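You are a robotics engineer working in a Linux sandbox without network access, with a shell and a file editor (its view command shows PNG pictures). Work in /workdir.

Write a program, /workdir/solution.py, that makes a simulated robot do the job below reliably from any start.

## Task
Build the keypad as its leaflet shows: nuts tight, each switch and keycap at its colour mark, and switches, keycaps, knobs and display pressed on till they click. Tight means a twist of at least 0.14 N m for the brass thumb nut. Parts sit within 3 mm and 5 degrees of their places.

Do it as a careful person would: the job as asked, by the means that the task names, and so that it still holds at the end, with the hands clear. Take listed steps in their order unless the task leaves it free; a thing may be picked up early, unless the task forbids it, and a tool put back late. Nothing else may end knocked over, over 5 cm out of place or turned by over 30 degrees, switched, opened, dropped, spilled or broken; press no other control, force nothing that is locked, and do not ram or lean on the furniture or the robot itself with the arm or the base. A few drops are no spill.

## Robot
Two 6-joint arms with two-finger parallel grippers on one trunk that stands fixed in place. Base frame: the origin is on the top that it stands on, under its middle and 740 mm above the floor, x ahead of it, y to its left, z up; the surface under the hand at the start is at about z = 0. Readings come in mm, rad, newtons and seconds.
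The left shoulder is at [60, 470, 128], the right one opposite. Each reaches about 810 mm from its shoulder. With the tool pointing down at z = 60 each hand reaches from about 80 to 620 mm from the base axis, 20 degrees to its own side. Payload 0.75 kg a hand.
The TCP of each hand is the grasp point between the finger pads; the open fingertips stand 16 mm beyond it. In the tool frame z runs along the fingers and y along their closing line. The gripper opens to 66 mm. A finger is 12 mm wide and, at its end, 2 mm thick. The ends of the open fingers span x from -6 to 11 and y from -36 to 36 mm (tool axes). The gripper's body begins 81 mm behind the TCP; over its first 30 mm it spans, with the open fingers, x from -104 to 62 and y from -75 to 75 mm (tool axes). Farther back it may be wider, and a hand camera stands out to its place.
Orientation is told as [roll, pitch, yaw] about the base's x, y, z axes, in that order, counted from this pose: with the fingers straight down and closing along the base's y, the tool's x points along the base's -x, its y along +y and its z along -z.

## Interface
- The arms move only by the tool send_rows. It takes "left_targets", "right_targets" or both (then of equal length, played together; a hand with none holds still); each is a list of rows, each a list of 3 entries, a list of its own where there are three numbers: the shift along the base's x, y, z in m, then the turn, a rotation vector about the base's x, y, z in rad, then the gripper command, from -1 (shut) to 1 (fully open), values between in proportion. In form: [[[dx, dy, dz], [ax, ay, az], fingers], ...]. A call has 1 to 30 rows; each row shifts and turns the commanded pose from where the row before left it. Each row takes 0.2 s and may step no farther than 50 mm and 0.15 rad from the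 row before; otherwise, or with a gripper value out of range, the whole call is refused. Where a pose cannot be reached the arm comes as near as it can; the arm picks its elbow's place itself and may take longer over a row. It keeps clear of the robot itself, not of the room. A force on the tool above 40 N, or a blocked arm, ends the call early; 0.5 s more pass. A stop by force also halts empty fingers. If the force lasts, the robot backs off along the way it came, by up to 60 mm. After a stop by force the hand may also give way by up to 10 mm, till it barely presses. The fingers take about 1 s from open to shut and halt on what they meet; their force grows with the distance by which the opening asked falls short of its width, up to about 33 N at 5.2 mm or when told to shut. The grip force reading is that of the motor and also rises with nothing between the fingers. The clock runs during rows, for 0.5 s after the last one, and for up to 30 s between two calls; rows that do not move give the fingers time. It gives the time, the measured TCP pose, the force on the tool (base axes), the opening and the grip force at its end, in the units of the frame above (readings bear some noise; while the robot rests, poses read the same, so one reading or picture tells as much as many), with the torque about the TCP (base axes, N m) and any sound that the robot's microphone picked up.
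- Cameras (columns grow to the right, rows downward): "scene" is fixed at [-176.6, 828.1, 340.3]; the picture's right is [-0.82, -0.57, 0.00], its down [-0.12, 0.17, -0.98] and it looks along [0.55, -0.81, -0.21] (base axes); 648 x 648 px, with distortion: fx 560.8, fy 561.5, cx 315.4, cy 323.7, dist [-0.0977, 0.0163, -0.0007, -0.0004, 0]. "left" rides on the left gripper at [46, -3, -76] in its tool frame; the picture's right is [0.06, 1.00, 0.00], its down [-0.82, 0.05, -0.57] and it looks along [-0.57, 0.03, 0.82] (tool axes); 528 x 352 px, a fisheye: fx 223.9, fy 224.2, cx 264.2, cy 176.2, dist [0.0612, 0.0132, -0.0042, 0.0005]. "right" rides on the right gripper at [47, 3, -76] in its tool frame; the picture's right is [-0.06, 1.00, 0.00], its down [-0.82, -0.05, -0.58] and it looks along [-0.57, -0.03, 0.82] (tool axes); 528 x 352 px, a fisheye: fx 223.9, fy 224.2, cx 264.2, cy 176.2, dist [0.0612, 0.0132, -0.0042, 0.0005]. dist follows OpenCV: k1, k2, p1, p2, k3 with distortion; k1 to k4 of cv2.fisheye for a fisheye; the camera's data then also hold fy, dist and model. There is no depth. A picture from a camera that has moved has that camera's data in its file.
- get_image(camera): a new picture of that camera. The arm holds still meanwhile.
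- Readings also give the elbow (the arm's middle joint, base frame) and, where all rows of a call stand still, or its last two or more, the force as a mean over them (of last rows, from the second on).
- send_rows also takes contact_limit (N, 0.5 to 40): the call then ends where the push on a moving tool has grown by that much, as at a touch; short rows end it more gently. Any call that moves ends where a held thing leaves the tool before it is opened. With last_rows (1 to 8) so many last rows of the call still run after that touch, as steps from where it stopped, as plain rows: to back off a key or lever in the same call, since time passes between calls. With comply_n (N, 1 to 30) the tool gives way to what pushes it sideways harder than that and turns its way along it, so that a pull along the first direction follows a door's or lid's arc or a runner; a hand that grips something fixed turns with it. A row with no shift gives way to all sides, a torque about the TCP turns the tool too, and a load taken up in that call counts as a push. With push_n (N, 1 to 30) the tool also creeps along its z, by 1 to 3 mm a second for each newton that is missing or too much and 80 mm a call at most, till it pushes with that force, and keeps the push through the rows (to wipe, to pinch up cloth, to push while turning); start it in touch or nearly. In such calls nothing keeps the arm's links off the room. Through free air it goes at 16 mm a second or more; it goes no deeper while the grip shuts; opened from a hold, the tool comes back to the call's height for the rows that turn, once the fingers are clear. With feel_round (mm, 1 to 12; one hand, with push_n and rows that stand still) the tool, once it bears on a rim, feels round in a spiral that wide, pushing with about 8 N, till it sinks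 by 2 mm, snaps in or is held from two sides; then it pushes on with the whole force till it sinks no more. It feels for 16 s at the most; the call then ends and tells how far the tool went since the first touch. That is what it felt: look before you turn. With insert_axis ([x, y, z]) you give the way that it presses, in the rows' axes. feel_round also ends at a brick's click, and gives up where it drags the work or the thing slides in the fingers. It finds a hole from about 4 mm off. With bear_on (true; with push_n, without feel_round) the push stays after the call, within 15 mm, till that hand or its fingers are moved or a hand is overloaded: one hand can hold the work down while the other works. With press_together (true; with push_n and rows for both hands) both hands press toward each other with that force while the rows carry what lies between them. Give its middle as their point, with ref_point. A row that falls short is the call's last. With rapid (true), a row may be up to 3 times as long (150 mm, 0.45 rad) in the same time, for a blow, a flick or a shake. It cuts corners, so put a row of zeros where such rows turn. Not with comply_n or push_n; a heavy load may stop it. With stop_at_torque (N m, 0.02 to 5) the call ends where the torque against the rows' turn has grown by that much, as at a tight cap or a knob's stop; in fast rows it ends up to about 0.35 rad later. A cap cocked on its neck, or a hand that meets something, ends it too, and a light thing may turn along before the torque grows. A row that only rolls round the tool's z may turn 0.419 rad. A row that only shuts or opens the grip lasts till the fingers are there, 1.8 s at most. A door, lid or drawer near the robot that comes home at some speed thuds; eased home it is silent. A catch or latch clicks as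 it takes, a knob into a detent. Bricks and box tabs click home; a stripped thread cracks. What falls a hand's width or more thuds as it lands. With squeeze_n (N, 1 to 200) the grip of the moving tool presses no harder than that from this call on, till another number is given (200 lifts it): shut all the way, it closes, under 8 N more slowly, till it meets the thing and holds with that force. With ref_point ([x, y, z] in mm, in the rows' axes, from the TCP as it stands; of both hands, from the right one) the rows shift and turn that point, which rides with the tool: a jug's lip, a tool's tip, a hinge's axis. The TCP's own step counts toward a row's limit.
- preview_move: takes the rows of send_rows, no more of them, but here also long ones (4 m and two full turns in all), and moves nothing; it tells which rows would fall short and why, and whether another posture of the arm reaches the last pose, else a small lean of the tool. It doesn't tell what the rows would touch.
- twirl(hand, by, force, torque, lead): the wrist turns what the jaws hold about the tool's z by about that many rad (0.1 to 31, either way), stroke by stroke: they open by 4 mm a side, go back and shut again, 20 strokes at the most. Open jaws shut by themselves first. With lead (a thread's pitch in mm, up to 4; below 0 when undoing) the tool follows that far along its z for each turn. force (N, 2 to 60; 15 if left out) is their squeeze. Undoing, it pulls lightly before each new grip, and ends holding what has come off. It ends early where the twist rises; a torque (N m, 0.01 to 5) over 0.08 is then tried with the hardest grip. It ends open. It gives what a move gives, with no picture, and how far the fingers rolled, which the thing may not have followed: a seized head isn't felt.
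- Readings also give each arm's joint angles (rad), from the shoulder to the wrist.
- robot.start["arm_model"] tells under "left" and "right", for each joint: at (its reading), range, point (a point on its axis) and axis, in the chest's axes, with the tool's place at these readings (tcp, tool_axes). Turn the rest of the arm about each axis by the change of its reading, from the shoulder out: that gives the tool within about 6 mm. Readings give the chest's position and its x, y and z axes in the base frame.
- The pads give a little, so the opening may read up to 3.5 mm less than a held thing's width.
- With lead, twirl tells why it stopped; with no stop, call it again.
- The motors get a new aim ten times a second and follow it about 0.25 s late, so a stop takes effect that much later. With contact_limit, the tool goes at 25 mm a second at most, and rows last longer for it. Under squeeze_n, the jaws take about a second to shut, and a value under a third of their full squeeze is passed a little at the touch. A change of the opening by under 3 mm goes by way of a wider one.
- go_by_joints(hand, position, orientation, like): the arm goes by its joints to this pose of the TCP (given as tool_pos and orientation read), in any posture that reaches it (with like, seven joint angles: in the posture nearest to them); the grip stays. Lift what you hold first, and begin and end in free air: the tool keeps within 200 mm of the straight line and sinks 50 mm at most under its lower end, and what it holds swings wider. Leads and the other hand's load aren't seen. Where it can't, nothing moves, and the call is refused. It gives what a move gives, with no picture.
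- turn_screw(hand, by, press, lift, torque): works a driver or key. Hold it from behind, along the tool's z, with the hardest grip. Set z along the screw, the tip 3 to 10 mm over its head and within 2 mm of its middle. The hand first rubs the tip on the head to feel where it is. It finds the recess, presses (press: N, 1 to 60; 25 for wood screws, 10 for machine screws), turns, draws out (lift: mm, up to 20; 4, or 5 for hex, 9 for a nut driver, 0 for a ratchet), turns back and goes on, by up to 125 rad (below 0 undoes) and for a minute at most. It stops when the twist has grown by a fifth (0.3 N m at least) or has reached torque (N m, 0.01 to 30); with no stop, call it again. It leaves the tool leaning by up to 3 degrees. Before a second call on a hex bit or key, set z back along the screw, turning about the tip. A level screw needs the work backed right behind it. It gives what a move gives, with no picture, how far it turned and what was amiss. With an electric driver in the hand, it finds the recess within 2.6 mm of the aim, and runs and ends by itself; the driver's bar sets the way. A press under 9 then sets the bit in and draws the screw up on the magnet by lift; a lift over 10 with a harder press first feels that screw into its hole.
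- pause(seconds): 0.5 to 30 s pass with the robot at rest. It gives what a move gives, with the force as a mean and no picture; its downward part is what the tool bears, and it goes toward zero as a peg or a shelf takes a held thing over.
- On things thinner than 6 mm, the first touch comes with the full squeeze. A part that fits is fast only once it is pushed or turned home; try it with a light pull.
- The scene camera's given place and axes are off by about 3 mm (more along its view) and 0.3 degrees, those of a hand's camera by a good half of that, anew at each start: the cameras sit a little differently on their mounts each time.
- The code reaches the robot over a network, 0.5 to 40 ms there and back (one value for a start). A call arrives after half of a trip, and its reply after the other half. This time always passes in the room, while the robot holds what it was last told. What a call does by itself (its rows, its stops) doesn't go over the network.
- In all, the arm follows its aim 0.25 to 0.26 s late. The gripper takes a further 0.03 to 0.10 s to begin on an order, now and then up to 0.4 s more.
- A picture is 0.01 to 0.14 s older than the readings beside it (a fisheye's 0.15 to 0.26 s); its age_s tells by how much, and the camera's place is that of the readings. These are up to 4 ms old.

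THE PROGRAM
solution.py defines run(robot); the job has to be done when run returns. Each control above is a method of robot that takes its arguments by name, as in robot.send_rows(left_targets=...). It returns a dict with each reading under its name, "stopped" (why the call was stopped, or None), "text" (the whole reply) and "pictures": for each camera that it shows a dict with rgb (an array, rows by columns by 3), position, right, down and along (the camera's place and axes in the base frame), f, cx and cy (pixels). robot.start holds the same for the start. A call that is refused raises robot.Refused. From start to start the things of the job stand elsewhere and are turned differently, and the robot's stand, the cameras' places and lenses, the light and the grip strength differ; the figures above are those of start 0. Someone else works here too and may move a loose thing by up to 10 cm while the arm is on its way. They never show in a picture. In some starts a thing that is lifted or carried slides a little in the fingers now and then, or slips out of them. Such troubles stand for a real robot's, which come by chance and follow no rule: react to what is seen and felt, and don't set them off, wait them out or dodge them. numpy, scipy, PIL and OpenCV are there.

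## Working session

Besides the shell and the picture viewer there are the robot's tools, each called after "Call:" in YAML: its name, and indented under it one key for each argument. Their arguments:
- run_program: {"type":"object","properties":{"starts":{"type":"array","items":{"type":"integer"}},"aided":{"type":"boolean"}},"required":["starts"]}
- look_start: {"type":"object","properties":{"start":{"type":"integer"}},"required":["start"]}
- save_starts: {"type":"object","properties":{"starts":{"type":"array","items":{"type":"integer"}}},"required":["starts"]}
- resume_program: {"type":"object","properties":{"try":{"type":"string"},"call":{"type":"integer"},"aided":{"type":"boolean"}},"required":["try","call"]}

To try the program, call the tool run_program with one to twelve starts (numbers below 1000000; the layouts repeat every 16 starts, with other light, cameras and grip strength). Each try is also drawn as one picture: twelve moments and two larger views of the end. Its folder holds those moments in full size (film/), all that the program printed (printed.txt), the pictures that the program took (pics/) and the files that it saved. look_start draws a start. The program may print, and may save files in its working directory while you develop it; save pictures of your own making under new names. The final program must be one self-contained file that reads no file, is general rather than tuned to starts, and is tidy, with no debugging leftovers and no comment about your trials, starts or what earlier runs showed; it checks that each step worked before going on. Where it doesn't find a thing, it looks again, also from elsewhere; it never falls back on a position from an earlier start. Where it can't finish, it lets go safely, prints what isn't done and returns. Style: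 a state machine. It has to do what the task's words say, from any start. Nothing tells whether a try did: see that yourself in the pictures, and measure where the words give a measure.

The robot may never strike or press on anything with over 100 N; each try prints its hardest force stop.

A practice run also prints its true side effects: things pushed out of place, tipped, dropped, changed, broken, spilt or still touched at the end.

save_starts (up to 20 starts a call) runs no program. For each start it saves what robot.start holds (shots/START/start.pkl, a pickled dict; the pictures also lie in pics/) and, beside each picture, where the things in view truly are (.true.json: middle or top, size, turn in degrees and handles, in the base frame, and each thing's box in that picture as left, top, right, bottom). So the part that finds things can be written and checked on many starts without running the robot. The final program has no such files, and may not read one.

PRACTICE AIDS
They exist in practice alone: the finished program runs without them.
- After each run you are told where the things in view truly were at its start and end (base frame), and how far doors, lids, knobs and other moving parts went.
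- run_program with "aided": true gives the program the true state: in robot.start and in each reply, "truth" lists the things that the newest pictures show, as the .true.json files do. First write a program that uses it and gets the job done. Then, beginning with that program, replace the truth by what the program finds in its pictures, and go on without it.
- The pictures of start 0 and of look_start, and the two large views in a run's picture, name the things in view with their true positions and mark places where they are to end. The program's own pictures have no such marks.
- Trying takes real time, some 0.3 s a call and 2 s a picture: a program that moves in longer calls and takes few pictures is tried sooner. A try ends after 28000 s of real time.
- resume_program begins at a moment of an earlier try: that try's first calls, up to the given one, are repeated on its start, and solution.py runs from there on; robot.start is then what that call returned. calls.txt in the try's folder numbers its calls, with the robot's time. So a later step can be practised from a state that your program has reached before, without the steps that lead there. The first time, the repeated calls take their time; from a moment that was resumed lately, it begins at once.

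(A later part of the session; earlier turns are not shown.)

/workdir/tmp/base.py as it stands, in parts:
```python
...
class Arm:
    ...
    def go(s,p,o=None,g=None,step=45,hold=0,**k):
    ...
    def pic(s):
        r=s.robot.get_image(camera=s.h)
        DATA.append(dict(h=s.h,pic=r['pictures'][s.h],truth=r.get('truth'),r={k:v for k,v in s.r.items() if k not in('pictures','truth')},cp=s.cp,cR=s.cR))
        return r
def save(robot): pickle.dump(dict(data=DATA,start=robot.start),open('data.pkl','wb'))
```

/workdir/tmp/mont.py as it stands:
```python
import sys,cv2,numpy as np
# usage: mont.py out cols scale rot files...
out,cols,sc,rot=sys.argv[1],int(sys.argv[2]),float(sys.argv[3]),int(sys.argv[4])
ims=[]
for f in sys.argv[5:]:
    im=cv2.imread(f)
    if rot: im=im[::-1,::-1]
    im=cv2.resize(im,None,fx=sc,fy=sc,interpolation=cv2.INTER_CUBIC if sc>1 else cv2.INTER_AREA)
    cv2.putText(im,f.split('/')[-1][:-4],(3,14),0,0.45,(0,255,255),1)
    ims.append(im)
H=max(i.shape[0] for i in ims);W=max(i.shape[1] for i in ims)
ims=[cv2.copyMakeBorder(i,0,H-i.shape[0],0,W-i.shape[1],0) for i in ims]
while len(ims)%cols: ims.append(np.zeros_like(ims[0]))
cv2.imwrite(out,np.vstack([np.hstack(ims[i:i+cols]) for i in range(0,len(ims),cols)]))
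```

View /workdir/tmp/a.png

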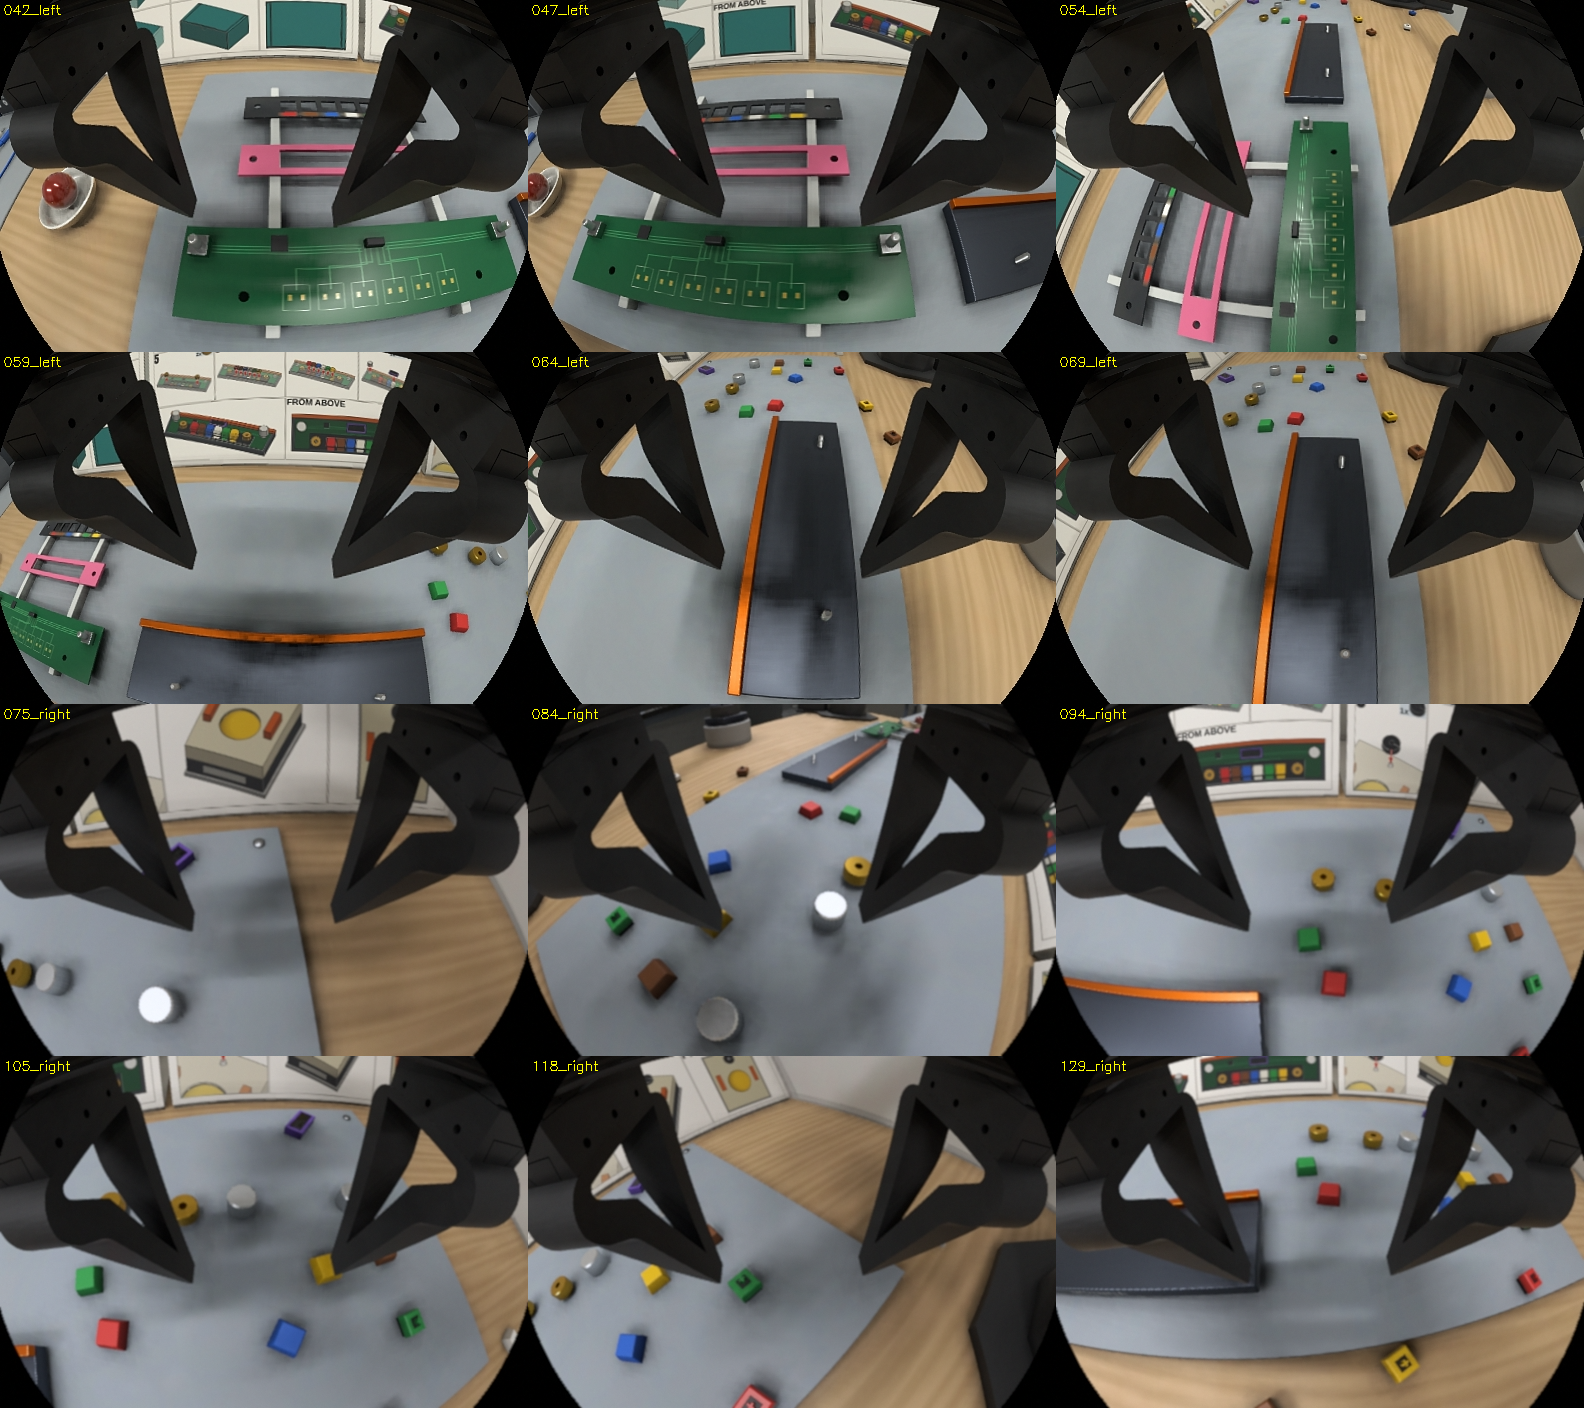

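```bash
cd /workdir; cat runs/005_start2/pics/075_right.json; echo; cat > solution.py <<'EOF'
import sys; sys.path.insert(0,'/workdir/tmp')
from base import *
RS=[(330,-430,150,0),(400,-300,150,0),(400,-150,150,0),(300,-30,150,.6),(330,-60,130,1.57),(230,-60,150,1.57),(230,-170,150,1.57),(230,-300,150,1.57),(260,-420,150,1.57),(250,-330,100,2.9),(200,-170,100,2.9),(300,-250,80,1.57),(320,-220,80,0),(330,-300,80,-1.57),(200,-250,150,-1.57),(260,-480,150,-1.57)]
LS=[(400,290,150,0),(290,290,150,0),(300,290,90,1.57),(380,250,90,.3),(400,130,150,0),(330,250,100,-1.57),(330,100,150,-1.57),(280,20,130,-1.57),(200,120,150,-1.57),(250,280,100,-2.9),(250,100,130,-.5),(300,400,150,0)]
def run(robot):
    R=Arm(robot,'right');L=Arm(robot,'left')
    for x,y,z,a in LS: L.go([x,y,z],[0,0,a],hold=1);L.pic()
    R.r=L.r
    for x,y,z,a in RS: R.go([x,y,z],[0,0,a],hold=1);R.pic()
    R.go([330,-100,120],[0,0,0])
    for g in (.3,-.4,-1):
        R.go(R.cp,g=g,hold=3);R.pic()
    save(robot)
EOF
```

```text
{"position": [378.0, -396.9, 134.5], "right": [0.0588, 0.9983, -0.0038], "down": [0.8128, -0.0457, 0.5807], "along": [0.5796, -0.0372, -0.8141], "f": 223.9, "cx": 264.2, "cy": 176.2, "fy": 224.2, "dist": [0.0612, 0.0132, -0.0042, 0.0005], "model": "fisheye", "age_s": 0.254}
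```

Call:
run_program:
  starts: [0,1,3,4,5,6,7,8]
  aided: true

```text
start 0: the program ran to its end; ended at 67 s after 63 calls; force stops 0; side effects: none; picture: runs/011_start0/film.png
truly, at the start (base frame, mm): keypad case middle [257.0, 10.0, 20.0], turned -90.0 degrees; keypad circuit board middle [464.0, 153.0, 17.0], turned 87.0 degrees; damper frame middle [329.0, 290.0, 22.0], turned -90.0 degrees; switch plate middle [392.0, 290.0, 21.0], turned -90.0 degrees; brass thumb nut middle [365.0, -165.0, 15.0], turned -90.0 degrees; brass thumb nut middle [365.0, -217.0, 15.0], turned -90.0 degrees; red key switch middle [136.0, -331.0, 7.0], turned -86.0 degrees; brown key switch middle [165.0, -148.0, 7.0], turned -1.0 degrees; blue key switch middle [208.0, -363.0, 15.0], turned -7.0 degrees; white key switch middle [222.0, -270.0, 15.0], turned -177.0 degrees; green key switch middle [253.0, -343.0, 15.0], turned -90.0 degrees; yellow key switch middle [124.0, -172.0, 7.0], turned -45.0 degrees; red keycap middle [284.0, -199.0, 13.0], turned 176.0 degrees; brown keycap middle [296.0, -340.0, 13.0], turned -124.0 degrees; blue keycap middle [307.0, -250.0, 13.0], turned -90.0 degrees; white keycap middle [323.0, -445.0, 5.0], turned 9.0 degrees
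truly, at the end (base frame, mm): keypad case middle [257.0, 10.0, 20.0], turned -90.0 degrees; keypad circuit board middle [464.0, 153.0, 17.0], turned 87.0 degrees; damper frame middle [329.0, 290.0, 22.0], turned -90.0 degrees; switch plate middle [392.0, 290.0, 21.0], turned -90.0 degrees; brass thumb nut middle [365.0, -165.0, 15.0], turned -90.0 degrees; brass thumb nut middle [365.0, -217.0, 15.0], turned -90.0 degrees; red key switch middle [136.0, -331.0, 7.0], turned -86.0 degrees; brown key switch middle [165.0, -148.0, 7.0], turned -1.0 degrees; blue key switch middle [208.0, -363.0, 15.0], turned -7.0 degrees; white key switch middle [222.0, -270.0, 15.0], turned -177.0 degrees; green key switch middle [253.0, -343.0, 15.0], turned -90.0 degrees; yellow key switch middle [124.0, -172.0, 7.0], turned -45.0 degrees; red keycap middle [284.0, -199.0, 13.0], turned 176.0 degrees; brown keycap middle [296.0, -340.0, 13.0], turned -124.0 degrees; blue keycap middle [307.0, -250.0, 13.0], turned -90.0 degrees; white keycap middle [323.0, -445.0, 5.0], turned 9.0 degrees

start 1: the program ran to its end; ended at 66 s after 63 calls; force stops 0; side effects: none; picture: runs/011_start1/film.png
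truly, at the start (base frame, mm): keypad case middle [347.0, -48.0, 20.0], turned -7.0 degrees; keypad circuit board middle [250.0, 273.0, 29.0], turned -90.0 degrees; damper frame middle [331.0, 273.0, 22.0], turned -90.0 degrees; switch plate middle [394.0, 273.0, 21.0], turned -90.0 degrees; brass thumb nut middle [432.0, -207.0, 15.0], turned 145.0 degrees; brass thumb nut middle [388.0, -248.0, 15.0], turned 25.0 degrees; red key switch middle [276.0, -328.0, 15.0], turned 142.0 degrees; brown key switch middle [237.0, -167.0, 15.0], turned 10.0 degrees; blue key switch middle [96.0, -301.0, 7.0], turned -165.0 degrees; white key switch middle [215.0, -279.0, 15.0], turned -101.0 degrees; green key switch middle [99.0, -360.0, 7.0], turned 45.0 degrees; yellow key switch middle [207.0, -200.0, 15.0], turned -48.0 degrees; red keycap middle [323.0, -228.0, 13.0], turned 2.0 degrees; brown keycap middle [309.0, -364.0, 13.0], turned -90.0 degrees; blue keycap middle [309.0, -267.0, 13.0], turned -90.0 degrees; white keycap middle [355.0, -489.0, 5.0], turned 80.0 degrees
truly, at the end (base frame, mm): keypad case middle [347.0, -48.0, 20.0], turned -7.0 degrees; keypad circuit board middle [250.0, 273.0, 29.0], turned -90.0 degrees; damper frame middle [331.0, 273.0, 22.0], turned -90.0 degrees; switch plate middle [394.0, 273.0, 21.0], turned -90.0 degrees; brass thumb nut middle [388.0, -248.0, 15.0], turned 25.0 degrees; red key switch middle [276.0, -328.0, 15.0], turned 142.0 degrees; brown key switch middle [237.0, -167.0, 15.0], turned 10.0 degrees; blue key switch middle [96.0, -301.0, 7.0], turned -165.0 degrees; white key switch middle [215.0, -279.0, 15.0], turned -101.0 degrees; green key switch middle [99.0, -360.0, 7.0], turned 45.0 degrees; yellow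 key switch middle [207.0, -200.0, 15.0], turned -48.0 degrees; red keycap middle [323.0, -228.0, 13.0], turned 2.0 degrees; brown keycap middle [309.0, -364.0, 13.0], turned -90.0 degrees; blue keycap middle [309.0, -267.0, 13.0], turned -90.0 degrees; white keycap middle [355.0, -489.0, 5.0], turned 80.0 degrees; green keycap middle [331.0, -129.0, 13.0], turned -22.0 degrees

start 3: the program ran to its end; ended at 66 s after 63 calls; force stops 0; side effects: none; picture: runs/011_start3/film.png
truly, at the start (base frame, mm): keypad case middle [427.0, 59.0, 20.0], turned -77.0 degrees; keypad circuit board middle [248.0, 290.0, 29.0], turned -90.0 degrees; damper frame middle [329.0, 290.0, 22.0], turned -90.0 degrees; switch plate middle [392.0, 290.0, 21.0], turned -90.0 degrees; brass thumb nut middle [388.0, -111.0, 15.0], turned 173.0 degrees; brass thumb nut middle [431.0, -200.0, 15.0], turned 64.0 degrees; red key switch middle [267.0, -272.0, 15.0], turned -69.0 degrees; brown key switch middle [234.0, -145.0, 15.0], turned -156.0 degrees; blue key switch middle [253.0, -390.0, 15.0], turned -90.0 degrees; white key switch middle [220.0, -242.0, 15.0], turned -159.0 degrees; green key switch middle [186.0, -335.0, 15.0], turned 176.0 degrees; yellow key switch middle [245.0, -190.0, 15.0], turned 17.0 degrees; red keycap middle [307.0, -201.0, 13.0], turned -90.0 degrees; brown keycap middle [331.0, -355.0, 13.0], turned -91.0 degrees; blue keycap middle [307.0, -250.0, 13.0], turned -90.0 degrees; white keycap middle [288.0, -424.0, 11.0], turned 165.0 degrees
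truly, at the end (base frame, mm): keypad case middle [427.0, 59.0, 20.0], turned -77.0 degrees; keypad circuit board middle [248.0, 290.0, 29.0], turned -90.0 degrees; damper frame middle [329.0, 290.0, 22.0], turned -90.0 degrees; switch plate middle [392.0, 290.0, 21.0], turned -90.0 degrees; brass thumb nut middle [388.0, -111.0, 15.0], turned 173.0 degrees; brass thumb nut middle [431.0, -200.0, 15.0], turned 64.0 degrees; red key switch middle [267.0, -272.0, 15.0], turned -69.0 degrees; brown key switch middle [234.0, -145.0, 15.0], turned -156.0 degrees; blue key switch middle [253.0, -390.0, 15.0], turned -90.0 degrees; white key switch middle [220.0, -242.0, 15.0], turned -159.0 degrees; green key switch middle [186.0, -335.0, 15.0], turned 176.0 degrees; yellow key switch middle [245.0, -190.0, 15.0], turned 17.0 degrees; red keycap middle [307.0, -201.0, 13.0], turned -90.0 degrees; brown keycap middle [331.0, -355.0, 13.0], turned -91.0 degrees; blue keycap middle [307.0, -250.0, 13.0], turned -90.0 degrees; white keycap middle [288.0, -424.0, 11.0], turned 165.0 degrees

start 4: the program ran to its end; ended at 67 s after 63 calls; force stops 0; side effects: none; picture: runs/011_start4/film.png
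truly, at the start (base frame, mm): keypad case middle [288.0, 9.0, 19.0], turned -5.0 degrees; keypad circuit board middle [279.0, 287.0, 29.0], turned -92.0 degrees; damper frame middle [360.0, 284.0, 22.0], turned -92.0 degrees; switch plate middle [423.0, 282.0, 21.0], turned -92.0 degrees; brass thumb nut middle [417.0, -147.0, 15.0], turned 44.0 degrees; brass thumb nut middle [377.0, -224.0, 15.0], turned -92.0 degrees; red key switch middle [235.0, -300.0, 15.0], turned -6.0 degrees; brown key switch middle [221.0, -156.0, 15.0], turned -142.0 degrees; blue key switch middle [213.0, -400.0, 15.0], turned -20.0 degrees; white key switch middle [180.0, -230.0, 7.0], turned -12.0 degrees; green key switch middle [185.0, -349.0, 8.0], turned 97.0 degrees; yellow key switch middle [203.0, -194.0, 15.0], turned -149.0 degrees; red keycap middle [320.0, -206.0, 13.0], turned -92.0 degrees; brown keycap middle [314.0, -351.0, 13.0], turned -92.0 degrees; blue keycap middle [318.0, -254.0, 13.0], turned -92.0 degrees; white keycap middle [277.0, -382.0, 13.0], turned -102.0 degrees
truly, at the end (base frame, mm): keypad case middle [288.0, 9.0, 19.0], turned -5.0 degrees; keypad circuit board middle [279.0, 287.0, 29.0], turned -92.0 degrees; damper frame middle [360.0, 284.0, 22.0], turned -92.0 degrees; switch plate middle [423.0, 282.0, 21.0], turned -92.0 degrees; brass thumb nut middle [417.0, -147.0, 15.0], turned 44.0 degrees; brass thumb nut middle [377.0, -224.0, 15.0], turned -92.0 degrees; red key switch middle [235.0, -300.0, 15.0], turned -6.0 degrees; brown key switch middle [221.0, -156.0, 15.0], turned -142.0 degrees; blue key switch middle [213.0, -400.0, 15.0], turned -20.0 degrees; white key switch middle [180.0, -230.0, 7.0], turned -12.0 degrees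; green key switch middle [185.0, -349.0, 8.0], turned 97.0 degrees; yellow key switch middle [203.0, -194.0, 15.0], turned -149.0 degrees; red keycap middle [320.0, -206.0, 13.0], turned -92.0 degrees; brown keycap middle [314.0, -351.0, 13.0], turned -92.0 degrees; blue keycap middle [318.0, -254.0, 13.0], turned -92.0 degrees; white keycap middle [277.0, -382.0, 13.0], turned -102.0 degrees

start 5: the program ran to its end; ended at 66 s after 63 calls; force stops 0; side effects: none; picture: runs/011_start5/film.png
truly, at the start (base frame, mm): keypad case middle [231.0, -15.0, 20.0], turned 152.0 degrees; keypad circuit board middle [198.0, 290.0, 29.0], turned -90.0 degrees; damper frame middle [279.0, 290.0, 22.0], turned -90.0 degrees; switch plate middle [342.0, 290.0, 21.0], turned -90.0 degrees; brass thumb nut middle [360.0, -168.0, 15.0], turned -109.0 degrees; brass thumb nut middle [411.0, -218.0, 15.0], turned -177.0 degrees; red key switch middle [203.0, -296.0, 15.0], turned -90.0 degrees; brown key switch middle [203.0, -155.0, 15.0], turned -90.0 degrees; blue key switch middle [221.0, -399.0, 15.0], turned 47.0 degrees; white key switch middle [180.0, -265.0, 15.0], turned 8.0 degrees; green key switch middle [195.0, -350.0, 15.0], turned 177.0 degrees; yellow key switch middle [238.0, -185.0, 15.0], turned -106.0 degrees; red keycap middle [298.0, -181.0, 13.0], turned 71.0 degrees; brown keycap middle [257.0, -347.0, 13.0], turned -90.0 degrees; blue keycap middle [257.0, -250.0, 13.0], turned -90.0 degrees; white keycap middle [285.0, -430.0, 9.0], turned -57.0 degrees
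truly, at the end (base frame, mm): keypad case middle [231.0, -15.0, 20.0], turned 152.0 degrees; keypad circuit board middle [198.0, 290.0, 29.0], turned -90.0 degrees; damper frame middle [279.0, 290.0, 22.0], turned -90.0 degrees; switch plate middle [342.0, 290.0, 21.0], turned -90.0 degrees; brass thumb nut middle [360.0, -168.0, 15.0], turned -109.0 degrees; brass thumb nut middle [411.0, -218.0, 15.0], turned -177.0 degrees; red key switch middle [203.0, -296.0, 15.0], turned -90.0 degrees; brown key switch middle [203.0, -155.0, 15.0], turned -90.0 degrees; blue key switch middle [221.0, -399.0, 15.0], turned 47.0 degrees; white key switch middle [180.0, -265.0, 15.0], turned 8.0 degrees; green key switch middle [195.0, -350.0, 15.0], turned 177.0 degrees; yellow key switch middle [238.0, -185.0, 15.0], turned -106.0 degrees; red keycap middle [298.0, -181.0, 13.0], turned 71.0 degrees; brown keycap middle [257.0, -347.0, 13.0], turned -90.0 degrees; blue keycap middle [257.0, -250.0, 13.0], turned -90.0 degrees; white keycap middle [285.0, -430.0, 9.0], turned -57.0 degrees

start 6: the program ran to its end; ended at 67 s after 63 calls; force stops 0; side effects: none; picture: runs/011_start6/film.png
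truly, at the start (base frame, mm): keypad case middle [363.0, 10.0, 20.0], turned 3.0 degrees; keypad circuit board middle [457.0, 195.0, 17.0], turned -90.0 degrees; damper frame middle [329.0, 290.0, 22.0], turned -90.0 degrees; switch plate middle [392.0, 290.0, 21.0], turned -90.0 degrees; brass thumb nut middle [440.0, -109.0, 15.0], turned 88.0 degrees; brass thumb nut middle [366.0, -204.0, 15.0], turned -142.0 degrees; red key switch middle [242.0, -296.0, 15.0], turned -124.0 degrees; brown key switch middle [281.0, -137.0, 15.0], turned -156.0 degrees; blue key switch middle [236.0, -447.0, 7.0], turned 67.0 degrees; white key switch middle [278.0, -254.0, 15.0], turned -30.0 degrees; green key switch middle [253.0, -343.0, 15.0], turned -90.0 degrees; yellow key switch middle [253.0, -202.0, 15.0], turned -90.0 degrees; red keycap middle [307.0, -201.0, 13.0], turned -90.0 degrees; brown keycap middle [307.0, -347.0, 13.0], turned -90.0 degrees; blue keycap middle [339.0, -275.0, 13.0], turned 108.0 degrees; white keycap middle [307.0, -395.0, 13.0], turned -90.0 degrees
truly, at the end (base frame, mm): keypad case middle [363.0, 10.0, 20.0], turned 3.0 degrees; keypad circuit board middle [457.0, 195.0, 17.0], turned -90.0 degrees; damper frame middle [329.0, 290.0, 22.0], turned -90.0 degrees; switch plate middle [392.0, 290.0, 21.0], turned -90.0 degrees; brass thumb nut middle [440.0, -109.0, 15.0], turned 88.0 degrees; brass thumb nut middle [366.0, -204.0, 15.0], turned -142.0 degrees; red key switch middle [242.0, -296.0, 15.0], turned -124.0 degrees; brown key switch middle [281.0, -137.0, 15.0], turned -156.0 degrees; blue key switch middle [236.0, -447.0, 7.0], turned 67.0 degrees; white key switch middle [278.0, -254.0, 15.0], turned -30.0 degrees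; green key switch middle [253.0, -343.0, 15.0], turned -90.0 degrees; yellow key switch middle [211.0, -143.0, 15.0], turned -68.0 degrees; red keycap middle [307.0, -201.0, 13.0], turned -90.0 degrees; brown keycap middle [307.0, -347.0, 13.0], turned -90.0 degrees; blue keycap middle [339.0, -275.0, 13.0], turned 108.0 degrees; white keycap middle [307.0, -395.0, 13.0], turned -90.0 degrees

start 7: the program ran to its end; ended at 66 s after 63 calls; force stops 0; side effects: none; picture: runs/011_start7/film.png
truly, at the start (base frame, mm): keypad case middle [257.0, 10.0, 20.0], turned -90.0 degrees; keypad circuit board middle [487.0, 79.0, 17.0], turned -98.0 degrees; damper frame middle [329.0, 290.0, 22.0], turned -90.0 degrees; switch plate middle [392.0, 290.0, 21.0], turned -90.0 degrees; brass thumb nut middle [348.0, -130.0, 15.0], turned 45.0 degrees; brass thumb nut middle [365.0, -217.0, 15.0], turned -90.0 degrees; red key switch middle [174.0, -260.0, 7.0], turned -178.0 degrees; brown key switch middle [99.0, -39.0, 7.0], turned -41.0 degrees; blue key switch middle [227.0, -411.0, 15.0], turned -160.0 degrees; white key switch middle [216.0, -240.0, 15.0], turned -13.0 degrees; green key switch middle [241.0, -332.0, 15.0], turned 64.0 degrees; yellow key switch middle [204.0, -164.0, 15.0], turned -136.0 degrees; red keycap middle [294.0, -209.0, 13.0], turned 35.0 degrees; brown keycap middle [326.0, -339.0, 13.0], turned 68.0 degrees; blue keycap middle [307.0, -250.0, 13.0], turned -90.0 degrees; white keycap middle [326.0, -398.0, 13.0], turned 178.0 degrees
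truly, at the end (base frame, mm): keypad case middle [257.0, 10.0, 20.0], turned -90.0 degrees; keypad circuit board middle [487.0, 79.0, 17.0], turned -98.0 degrees; damper frame middle [329.0, 290.0, 22.0], turned -90.0 degrees; switch plate middle [392.0, 290.0, 21.0], turned -90.0 degrees; brass thumb nut middle [348.0, -130.0, 15.0], turned 45.0 degrees; brass thumb nut middle [365.0, -217.0, 15.0], turned -90.0 degrees; red key switch middle [174.0, -260.0, 7.0], turned -178.0 degrees; brown key switch middle [99.0, -39.0, 7.0], turned -41.0 degrees; white key switch middle [216.0, -240.0, 15.0], turned -13.0 degrees; green key switch middle [241.0, -332.0, 15.0], turned 64.0 degrees; yellow key switch middle [204.0, -164.0, 15.0], turned -136.0 degrees; red keycap middle [294.0, -209.0, 13.0], turned 35.0 degrees; brown keycap middle [326.0, -339.0, 13.0], turned 68.0 degrees; blue keycap middle [307.0, -250.0, 13.0], turned -90.0 degrees; white keycap middle [326.0, -398.0, 13.0], turned 178.0 degrees; green keycap middle [324.0, -61.0, 13.0], turned -137.0 degrees

start 8: the program ran to its end; ended at 68 s after 63 calls; force stops 0; side effects: none; picture: runs/011_start8/film.png
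truly, at the start (base frame, mm): keypad case middle [411.0, 25.0, 20.0], turned 91.0 degrees; keypad circuit board middle [248.0, 290.0, 29.0], turned -90.0 degrees; damper frame middle [329.0, 290.0, 22.0], turned -90.0 degrees; switch plate middle [392.0, 290.0, 21.0], turned -90.0 degrees; brass thumb nut middle [412.0, -149.0, 15.0], turned -32.0 degrees; brass thumb nut middle [389.0, -231.0, 15.0], turned -108.0 degrees; red key switch middle [241.0, -309.0, 15.0], turned -72.0 degrees; brown key switch middle [157.0, -57.0, 7.0], turned -66.0 degrees; blue key switch middle [206.0, -442.0, 7.0], turned -85.0 degrees; white key switch middle [271.0, -253.0, 15.0], turned 30.0 degrees; green key switch middle [250.0, -389.0, 15.0], turned 136.0 degrees; yellow key switch middle [218.0, -160.0, 15.0], turned -57.0 degrees; red keycap middle [287.0, -189.0, 13.0], turned 65.0 degrees; brown keycap middle [307.0, -347.0, 13.0], turned -90.0 degrees; blue keycap middle [341.0, -247.0, 13.0], turned 102.0 degrees; white keycap middle [293.0, -419.0, 13.0], turned -55.0 degrees
truly, at the end (base frame, mm): keypad case middle [411.0, 25.0, 20.0], turned 91.0 degrees; keypad circuit board middle [248.0, 290.0, 29.0], turned -90.0 degrees; damper frame middle [329.0, 290.0, 22.0], turned -90.0 degrees; switch plate middle [392.0, 290.0, 21.0], turned -90.0 degrees; brass thumb nut middle [389.0, -231.0, 15.0], turned -108.0 degrees; red key switch middle [241.0, -309.0, 15.0], turned -72.0 degrees; brown key switch middle [157.0, -57.0, 7.0], turned -66.0 degrees; white key switch middle [271.0, -253.0, 15.0], turned 30.0 degrees; green key switch middle [250.0, -389.0, 15.0], turned 136.0 degrees; yellow key switch middle [218.0, -160.0, 15.0], turned -57.0 degrees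; red keycap middle [287.0, -189.0, 13.0], turned 65.0 degrees; brown keycap middle [307.0, -347.0, 13.0], turned -90.0 degrees; blue keycap middle [341.0, -247.0, 13.0], turned 102.0 degrees; white keycap middle [293.0, -419.0, 13.0], turned -55.0 degrees; green keycap middle [335.0, -126.0, 13.0], turned -162.0 degrees; yellow keycap middle [288.0, -307.0, 13.0], turned -22.0 degrees
```

Call:
run_program:
  starts: [2,9,10,11,12,13,14,15]
  aided: true

```text
start 2: the program ran to its end; ended at 66 s after 63 calls; force stops 0; side effects: none; picture: runs/012_start2/film.png
truly, at the start (base frame, mm): keypad case middle [275.0, 1.0, 20.0], turned -88.0 degrees; keypad circuit board middle [256.0, 281.0, 29.0], turned -88.0 degrees; damper frame middle [337.0, 284.0, 22.0], turned -88.0 degrees; switch plate middle [401.0, 286.0, 21.0], turned -88.0 degrees; brass thumb nut middle [405.0, -168.0, 15.0], turned 97.0 degrees; brass thumb nut middle [391.0, -222.0, 15.0], turned -88.0 degrees; red key switch middle [229.0, -314.0, 15.0], turned 103.0 degrees; brown key switch middle [176.0, -125.0, 7.0], turned 34.0 degrees; blue key switch middle [41.0, -315.0, 7.0], turned -144.0 degrees; white key switch middle [87.0, -187.0, 7.0], turned -8.0 degrees; green key switch middle [284.0, -352.0, 15.0], turned -88.0 degrees; yellow key switch middle [198.0, -198.0, 7.0], turned 116.0 degrees; red keycap middle [320.0, -170.0, 13.0], turned -101.0 degrees; brown keycap middle [338.0, -354.0, 13.0], turned -88.0 degrees; blue keycap middle [301.0, -269.0, 13.0], turned -39.0 degrees; white keycap middle [215.0, -483.0, 5.0], turned -72.0 degrees
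truly, at the end (base frame, mm): keypad case middle [275.0, 1.0, 20.0], turned -88.0 degrees; keypad circuit board middle [256.0, 281.0, 29.0], turned -88.0 degrees; damper frame middle [337.0, 284.0, 22.0], turned -88.0 degrees; switch plate middle [401.0, 286.0, 21.0], turned -88.0 degrees; brass thumb nut middle [391.0, -222.0, 15.0], turned -88.0 degrees; red key switch middle [229.0, -314.0, 15.0], turned 103.0 degrees; brown key switch middle [176.0, -125.0, 7.0], turned 34.0 degrees; blue key switch middle [41.0, -315.0, 7.0], turned -144.0 degrees; white key switch middle [87.0, -187.0, 7.0], turned -8.0 degrees; green key switch middle [284.0, -352.0, 15.0], turned -88.0 degrees; yellow key switch middle [198.0, -198.0, 7.0], turned 116.0 degrees; red keycap middle [320.0, -170.0, 13.0], turned -101.0 degrees; brown keycap middle [338.0, -354.0, 13.0], turned -88.0 degrees; blue keycap middle [301.0, -269.0, 13.0], turned -39.0 degrees; white keycap middle [215.0, -483.0, 5.0], turned -72.0 degrees; green keycap middle [354.0, -154.0, 13.0], turned 3.0 degrees

start 9: the program ran to its end; ended at 66 s after 63 calls; force stops 0; side effects: none; picture: runs/012_start9/film.png
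truly, at the start (base frame, mm): keypad case middle [276.0, 50.0, 19.0], turned -178.0 degrees; keypad circuit board middle [261.0, 281.0, 29.0], turned -90.0 degrees; damper frame middle [342.0, 280.0, 22.0], turned -90.0 degrees; switch plate middle [405.0, 280.0, 21.0], turned -90.0 degrees; brass thumb nut middle [426.0, -167.0, 15.0], turned -129.0 degrees; brass thumb nut middle [433.0, -245.0, 15.0], turned 22.0 degrees; red key switch middle [262.0, -288.0, 15.0], turned 32.0 degrees; brown key switch middle [234.0, -162.0, 15.0], turned 7.0 degrees; blue key switch middle [211.0, -421.0, 15.0], turned 7.0 degrees; white key switch middle [219.0, -271.0, 15.0], turned -134.0 degrees; green key switch middle [250.0, -339.0, 15.0], turned -128.0 degrees; yellow key switch middle [281.0, -211.0, 15.0], turned 93.0 degrees; red keycap middle [330.0, -214.0, 13.0], turned 156.0 degrees; brown keycap middle [316.0, -357.0, 13.0], turned -90.0 degrees; blue keycap middle [317.0, -260.0, 13.0], turned -90.0 degrees; white keycap middle [402.0, -521.0, 5.0], turned 121.0 degrees
truly, at the end (base frame, mm): keypad case middle [276.0, 50.0, 19.0], turned -178.0 degrees; keypad circuit board middle [261.0, 281.0, 29.0], turned -90.0 degrees; damper frame middle [342.0, 280.0, 22.0], turned -90.0 degrees; switch plate middle [405.0, 280.0, 21.0], turned -90.0 degrees; brass thumb nut middle [426.0, -167.0, 15.0], turned -129.0 degrees; brass thumb nut middle [433.0, -245.0, 15.0], turned 22.0 degrees; red key switch middle [262.0, -288.0, 15.0], turned 32.0 degrees; brown key switch middle [234.0, -162.0, 15.0], turned 7.0 degrees; white key switch middle [219.0, -271.0, 15.0], turned -134.0 degrees; green key switch middle [250.0, -339.0, 15.0], turned -128.0 degrees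; yellow key switch middle [281.0, -211.0, 15.0], turned 93.0 degrees; red keycap middle [330.0, -214.0, 13.0], turned 156.0 degrees; brown keycap middle [316.0, -357.0, 13.0], turned -90.0 degrees; blue keycap middle [317.0, -260.0, 13.0], turned -90.0 degrees; white keycap middle [402.0, -521.0, 5.0], turned 121.0 degrees; green keycap middle [317.0, -163.0, 13.0], turned -90.0 degrees

start 10: the program ran to its end; ended at 67 s after 63 calls; force stops 0; side effects: none; picture: runs/012_start10/film.png
truly, at the start (base frame, mm): keypad case middle [287.0, 45.0, 20.0], turned -8.0 degrees; keypad circuit board middle [241.0, 290.0, 29.0], turned -90.0 degrees; damper frame middle [322.0, 290.0, 22.0], turned -90.0 degrees; switch plate middle [385.0, 289.0, 21.0], turned -90.0 degrees; brass thumb nut middle [367.0, -105.0, 15.0], turned 89.0 degrees; brass thumb nut middle [419.0, -201.0, 15.0], turned 9.0 degrees; red key switch middle [242.0, -296.0, 15.0], turned -90.0 degrees; brown key switch middle [223.0, -135.0, 15.0], turned 22.0 degrees; blue key switch middle [218.0, -374.0, 15.0], turned 115.0 degrees; white key switch middle [242.0, -249.0, 15.0], turned -90.0 degrees; green key switch middle [242.0, -343.0, 15.0], turned -90.0 degrees; yellow key switch middle [243.0, -202.0, 15.0], turned -90.0 degrees; red keycap middle [329.0, -196.0, 13.0], turned -38.0 degrees; brown keycap middle [282.0, -348.0, 13.0], turned 91.0 degrees; blue keycap middle [315.0, -237.0, 13.0], turned 91.0 degrees; white keycap middle [309.0, -384.0, 13.0], turned 18.0 degrees
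truly, at the end (base frame, mm): keypad case middle [287.0, 45.0, 20.0], turned -8.0 degrees; keypad circuit board middle [241.0, 290.0, 29.0], turned -90.0 degrees; damper frame middle [322.0, 290.0, 22.0], turned -90.0 degrees; switch plate middle [385.0, 289.0, 21.0], turned -90.0 degrees; brass thumb nut middle [367.0, -105.0, 15.0], turned 89.0 degrees; red key switch middle [242.0, -296.0, 15.0], turned -90.0 degrees; brown key switch middle [223.0, -135.0, 15.0], turned 22.0 degrees; blue key switch middle [218.0, -374.0, 15.0], turned 115.0 degrees; white key switch middle [242.0, -249.0, 15.0], turned -90.0 degrees; green key switch middle [242.0, -343.0, 15.0], turned -90.0 degrees; yellow key switch middle [243.0, -202.0, 15.0], turned -90.0 degrees; red keycap middle [329.0, -196.0, 13.0], turned -38.0 degrees; brown keycap middle [282.0, -348.0, 13.0], turned 91.0 degrees; blue keycap middle [315.0, -237.0, 13.0], turned 91.0 degrees; white keycap middle [309.0, -384.0, 13.0], turned 18.0 degrees; green keycap middle [337.0, -52.0, 13.0], turned 110.0 degrees

start 11: the program ran to its end; ended at 67 s after 63 calls; force stops 0; side effects: none; picture: runs/012_start11/film.png
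truly, at the start (base frame, mm): keypad case middle [402.0, -40.0, 20.0], turned -150.0 degrees; keypad circuit board middle [266.0, 287.0, 29.0], turned -90.0 degrees; damper frame middle [347.0, 287.0, 22.0], turned -90.0 degrees; switch plate middle [410.0, 287.0, 21.0], turned -90.0 degrees; brass thumb nut middle [384.0, -168.0, 15.0], turned -90.0 degrees; brass thumb nut middle [377.0, -229.0, 15.0], turned 76.0 degrees; red key switch middle [273.0, -299.0, 15.0], turned -90.0 degrees; brown key switch middle [100.0, -51.0, 7.0], turned -128.0 degrees; blue key switch middle [175.0, -382.0, 7.0], turned -3.0 degrees; white key switch middle [165.0, -185.0, 7.0], turned -78.0 degrees; green key switch middle [36.0, -263.0, 7.0], turned -17.0 degrees; yellow key switch middle [39.0, -140.0, 7.0], turned 6.0 degrees; red keycap middle [327.0, -205.0, 13.0], turned -90.0 degrees; brown keycap middle [307.0, -347.0, 13.0], turned 43.0 degrees; blue keycap middle [327.0, -253.0, 13.0], turned -90.0 degrees; white keycap middle [327.0, -399.0, 13.0], turned -90.0 degrees
truly, at the end (base frame, mm): keypad case middle [402.0, -40.0, 20.0], turned -150.0 degrees; keypad circuit board middle [266.0, 287.0, 29.0], turned -90.0 degrees; damper frame middle [347.0, 287.0, 22.0], turned -90.0 degrees; switch plate middle [410.0, 287.0, 21.0], turned -90.0 degrees; brass thumb nut middle [384.0, -168.0, 15.0], turned -90.0 degrees; brass thumb nut middle [377.0, -229.0, 15.0], turned 76.0 degrees; red key switch middle [273.0, -299.0, 15.0], turned -90.0 degrees; brown key switch middle [100.0, -51.0, 7.0], turned -128.0 degrees; blue key switch middle [175.0, -382.0, 7.0], turned -3.0 degrees; white key switch middle [165.0, -185.0, 7.0], turned -78.0 degrees; green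 key switch middle [36.0, -263.0, 7.0], turned -17.0 degrees; yellow key switch middle [39.0, -140.0, 7.0], turned 6.0 degrees; red keycap middle [327.0, -205.0, 13.0], turned -90.0 degrees; brown keycap middle [307.0, -347.0, 13.0], turned 43.0 degrees; blue keycap middle [327.0, -253.0, 13.0], turned -90.0 degrees; white keycap middle [327.0, -399.0, 13.0], turned -90.0 degrees

start 12: the program ran to its end; ended at 66 s after 63 calls; force stops 0; side effects: none; picture: runs/012_start12/film.png
truly, at the start (base frame, mm): keypad case middle [374.0, 2.0, 20.0], turned -10.0 degrees; keypad circuit board middle [248.0, 290.0, 29.0], turned -90.0 degrees; damper frame middle [329.0, 290.0, 22.0], turned -90.0 degrees; switch plate middle [392.0, 290.0, 21.0], turned -90.0 degrees; brass thumb nut middle [394.0, -149.0, 15.0], turned -34.0 degrees; brass thumb nut middle [363.0, -194.0, 15.0], turned -101.0 degrees; red key switch middle [211.0, -283.0, 15.0], turned 177.0 degrees; brown key switch middle [203.0, -132.0, 15.0], turned 27.0 degrees; blue key switch middle [232.0, -419.0, 15.0], turned -116.0 degrees; white key switch middle [200.0, -250.0, 15.0], turned -24.0 degrees; green key switch middle [209.0, -337.0, 15.0], turned -139.0 degrees; yellow key switch middle [173.0, -176.0, 8.0], turned 6.0 degrees; red keycap middle [307.0, -201.0, 13.0], turned -90.0 degrees; brown keycap middle [310.0, -337.0, 13.0], turned -10.0 degrees; blue keycap middle [307.0, -250.0, 13.0], turned -90.0 degrees; white keycap middle [342.0, -442.0, 5.0], turned 149.0 degrees
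truly, at the end (base frame, mm): keypad case middle [374.0, 2.0, 20.0], turned -10.0 degrees; keypad circuit board middle [248.0, 290.0, 29.0], turned -90.0 degrees; damper frame middle [329.0, 290.0, 22.0], turned -90.0 degrees; switch plate middle [392.0, 290.0, 21.0], turned -90.0 degrees; brass thumb nut middle [363.0, -194.0, 15.0], turned -101.0 degrees; red key switch middle [211.0, -283.0, 15.0], turned 177.0 degrees; brown key switch middle [203.0, -132.0, 15.0], turned 27.0 degrees; blue key switch middle [232.0, -419.0, 15.0], turned -116.0 degrees; white key switch middle [200.0, -250.0, 15.0], turned -24.0 degrees; green key switch middle [209.0, -337.0, 15.0], turned -139.0 degrees; yellow key switch middle [173.0, -176.0, 8.0], turned 6.0 degrees; red keycap middle [307.0, -201.0, 13.0], turned -90.0 degrees; brown keycap middle [310.0, -337.0, 13.0], turned -10.0 degrees; blue keycap middle [307.0, -250.0, 13.0], turned -90.0 degrees; white keycap middle [342.0, -442.0, 5.0], turned 149.0 degrees; green keycap middle [341.0, -105.0, 13.0], turned 167.0 degrees

start 13: the program ran to its end; ended at 65 s after 63 calls; force stops 0; side effects: none; picture: runs/012_start13/film.png
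truly, at the start (base frame, mm): keypad case middle [204.0, -45.0, 19.0], turned -180.0 degrees; keypad circuit board middle [248.0, 290.0, 29.0], turned -90.0 degrees; damper frame middle [329.0, 290.0, 22.0], turned -90.0 degrees; switch plate middle [392.0, 290.0, 21.0], turned -90.0 degrees; brass thumb nut middle [356.0, -130.0, 15.0], turned 153.0 degrees; brass thumb nut middle [365.0, -217.0, 15.0], turned -90.0 degrees; red key switch middle [169.0, -303.0, 8.0], turned 102.0 degrees; brown key switch middle [261.0, -134.0, 15.0], turned 170.0 degrees; blue key switch middle [148.0, -361.0, 7.0], turned -178.0 degrees; white key switch middle [232.0, -248.0, 15.0], turned 27.0 degrees; green key switch middle [228.0, -371.0, 15.0], turned 144.0 degrees; yellow key switch middle [186.0, -179.0, 15.0], turned 111.0 degrees; red keycap middle [307.0, -201.0, 13.0], turned -90.0 degrees; brown keycap middle [283.0, -332.0, 13.0], turned 89.0 degrees; blue keycap middle [307.0, -250.0, 13.0], turned -90.0 degrees; white keycap middle [205.0, -470.0, 5.0], turned -64.0 degrees
truly, at the end (base frame, mm): keypad case middle [204.0, -45.0, 19.0], turned -180.0 degrees; keypad circuit board middle [248.0, 290.0, 29.0], turned -90.0 degrees; damper frame middle [329.0, 290.0, 22.0], turned -90.0 degrees; switch plate middle [392.0, 290.0, 21.0], turned -90.0 degrees; brass thumb nut middle [356.0, -130.0, 15.0], turned 153.0 degrees; brass thumb nut middle [365.0, -217.0, 15.0], turned -90.0 degrees; red key switch middle [169.0, -303.0, 8.0], turned 102.0 degrees; brown key switch middle [261.0, -134.0, 15.0], turned 170.0 degrees; blue key switch middle [148.0, -361.0, 7.0], turned -178.0 degrees; white key switch middle [232.0, -248.0, 15.0], turned 27.0 degrees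; green key switch middle [228.0, -371.0, 15.0], turned 144.0 degrees; yellow key switch middle [186.0, -179.0, 15.0], turned 111.0 degrees; red keycap middle [307.0, -201.0, 13.0], turned -90.0 degrees; brown keycap middle [283.0, -332.0, 13.0], turned 89.0 degrees; blue keycap middle [307.0, -250.0, 13.0], turned -90.0 degrees; white keycap middle [205.0, -470.0, 5.0], turned -64.0 degrees

start 14: the program ran to its end; ended at 66 s after 63 calls; force stops 0; side effects: none; picture: runs/012_start14/film.png
truly, at the start (base frame, mm): keypad case middle [282.0, -21.0, 19.0], turned 172.0 degrees; keypad circuit board middle [151.0, 175.0, 9.0], turned -90.0 degrees; damper frame middle [329.0, 290.0, 22.0], turned -90.0 degrees; switch plate middle [392.0, 290.0, 21.0], turned -90.0 degrees; brass thumb nut middle [400.0, -176.0, 15.0], turned -178.0 degrees; brass thumb nut middle [365.0, -217.0, 15.0], turned -90.0 degrees; red key switch middle [256.0, -278.0, 15.0], turned 14.0 degrees; brown key switch middle [168.0, -155.0, 8.0], turned 125.0 degrees; blue key switch middle [268.0, -383.0, 15.0], turned -50.0 degrees; white key switch middle [223.0, -249.0, 15.0], turned 19.0 degrees; green key switch middle [122.0, -358.0, 7.0], turned 54.0 degrees; yellow key switch middle [177.0, -215.0, 7.0], turned 161.0 degrees; red keycap middle [327.0, -187.0, 13.0], turned -2.0 degrees; brown keycap middle [307.0, -347.0, 13.0], turned -90.0 degrees; blue keycap middle [307.0, -250.0, 13.0], turned -90.0 degrees; white keycap middle [333.0, -381.0, 13.0], turned -114.0 degrees
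truly, at the end (base frame, mm): keypad case middle [282.0, -21.0, 19.0], turned 172.0 degrees; keypad circuit board middle [151.0, 175.0, 9.0], turned -90.0 degrees; damper frame middle [329.0, 290.0, 22.0], turned -90.0 degrees; switch plate middle [392.0, 290.0, 21.0], turned -90.0 degrees; brass thumb nut middle [400.0, -176.0, 15.0], turned -178.0 degrees; brass thumb nut middle [365.0, -217.0, 15.0], turned -90.0 degrees; red key switch middle [256.0, -278.0, 15.0], turned 14.0 degrees; brown key switch middle [168.0, -155.0, 8.0], turned 125.0 degrees; blue key switch middle [268.0, -383.0, 15.0], turned -50.0 degrees; white key switch middle [223.0, -249.0, 15.0], turned 19.0 degrees; green key switch middle [122.0, -358.0, 7.0], turned 54.0 degrees; yellow key switch middle [177.0, -215.0, 7.0], turned 161.0 degrees; red keycap middle [327.0, -187.0, 13.0], turned -2.0 degrees; brown keycap middle [307.0, -347.0, 13.0], turned -90.0 degrees; blue keycap middle [307.0, -250.0, 13.0], turned -90.0 degrees; white keycap middle [333.0, -381.0, 13.0], turned -114.0 degrees

start 15: the program ran to its end; ended at 66 s after 63 calls; force stops 0; side effects: none; picture: runs/012_start15/film.png
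truly, at the start (base frame, mm): keypad case middle [393.0, 54.0, 19.0], turned 7.0 degrees; keypad circuit board middle [236.0, 290.0, 29.0], turned -90.0 degrees; damper frame middle [317.0, 290.0, 22.0], turned -90.0 degrees; switch plate middle [381.0, 290.0, 21.0], turned -90.0 degrees; brass thumb nut middle [423.0, -120.0, 15.0], turned -171.0 degrees; brass thumb nut middle [452.0, -205.0, 15.0], turned 156.0 degrees; red key switch middle [242.0, -296.0, 15.0], turned -90.0 degrees; brown key switch middle [242.0, -155.0, 15.0], turned -90.0 degrees; blue key switch middle [203.0, -411.0, 15.0], turned -70.0 degrees; white key switch middle [227.0, -260.0, 15.0], turned 91.0 degrees; green key switch middle [205.0, -346.0, 15.0], turned -122.0 degrees; yellow key switch middle [242.0, -202.0, 15.0], turned -90.0 degrees; red keycap middle [335.0, -229.0, 13.0], turned -13.0 degrees; brown keycap middle [296.0, -347.0, 13.0], turned -90.0 degrees; blue keycap middle [296.0, -250.0, 13.0], turned -90.0 degrees; white keycap middle [271.0, -410.0, 13.0], turned -83.0 degrees
truly, at the end (base frame, mm): keypad case middle [393.0, 54.0, 19.0], turned 7.0 degrees; keypad circuit board middle [236.0, 290.0, 29.0], turned -90.0 degrees; damper frame middle [317.0, 290.0, 22.0], turned -90.0 degrees; switch plate middle [381.0, 290.0, 21.0], turned -90.0 degrees; brass thumb nut middle [423.0, -120.0, 15.0], turned -171.0 degrees; brass thumb nut middle [452.0, -205.0, 15.0], turned 156.0 degrees; red key switch middle [242.0, -296.0, 15.0], turned -90.0 degrees; brown key switch middle [242.0, -155.0, 15.0], turned -90.0 degrees; blue key switch middle [203.0, -411.0, 15.0], turned -70.0 degrees; white key switch middle [227.0, -260.0, 15.0], turned 91.0 degrees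; green key switch middle [205.0, -346.0, 15.0], turned -122.0 degrees; yellow key switch middle [242.0, -202.0, 15.0], turned -90.0 degrees; red keycap middle [335.0, -229.0, 13.0], turned -13.0 degrees; brown keycap middle [296.0, -347.0, 13.0], turned -90.0 degrees; blue keycap middle [296.0, -250.0, 13.0], turned -90.0 degrees; white keycap middle [271.0, -410.0, 13.0], turned -83.0 degrees
```

```bash
cd /workdir
python3 tmp/mont.py tmp/a.png 4 0.85 1 $(ls runs/011_start0/pics/*right.png | tail -n 19 | head -16)
```

```text
(no output)
```

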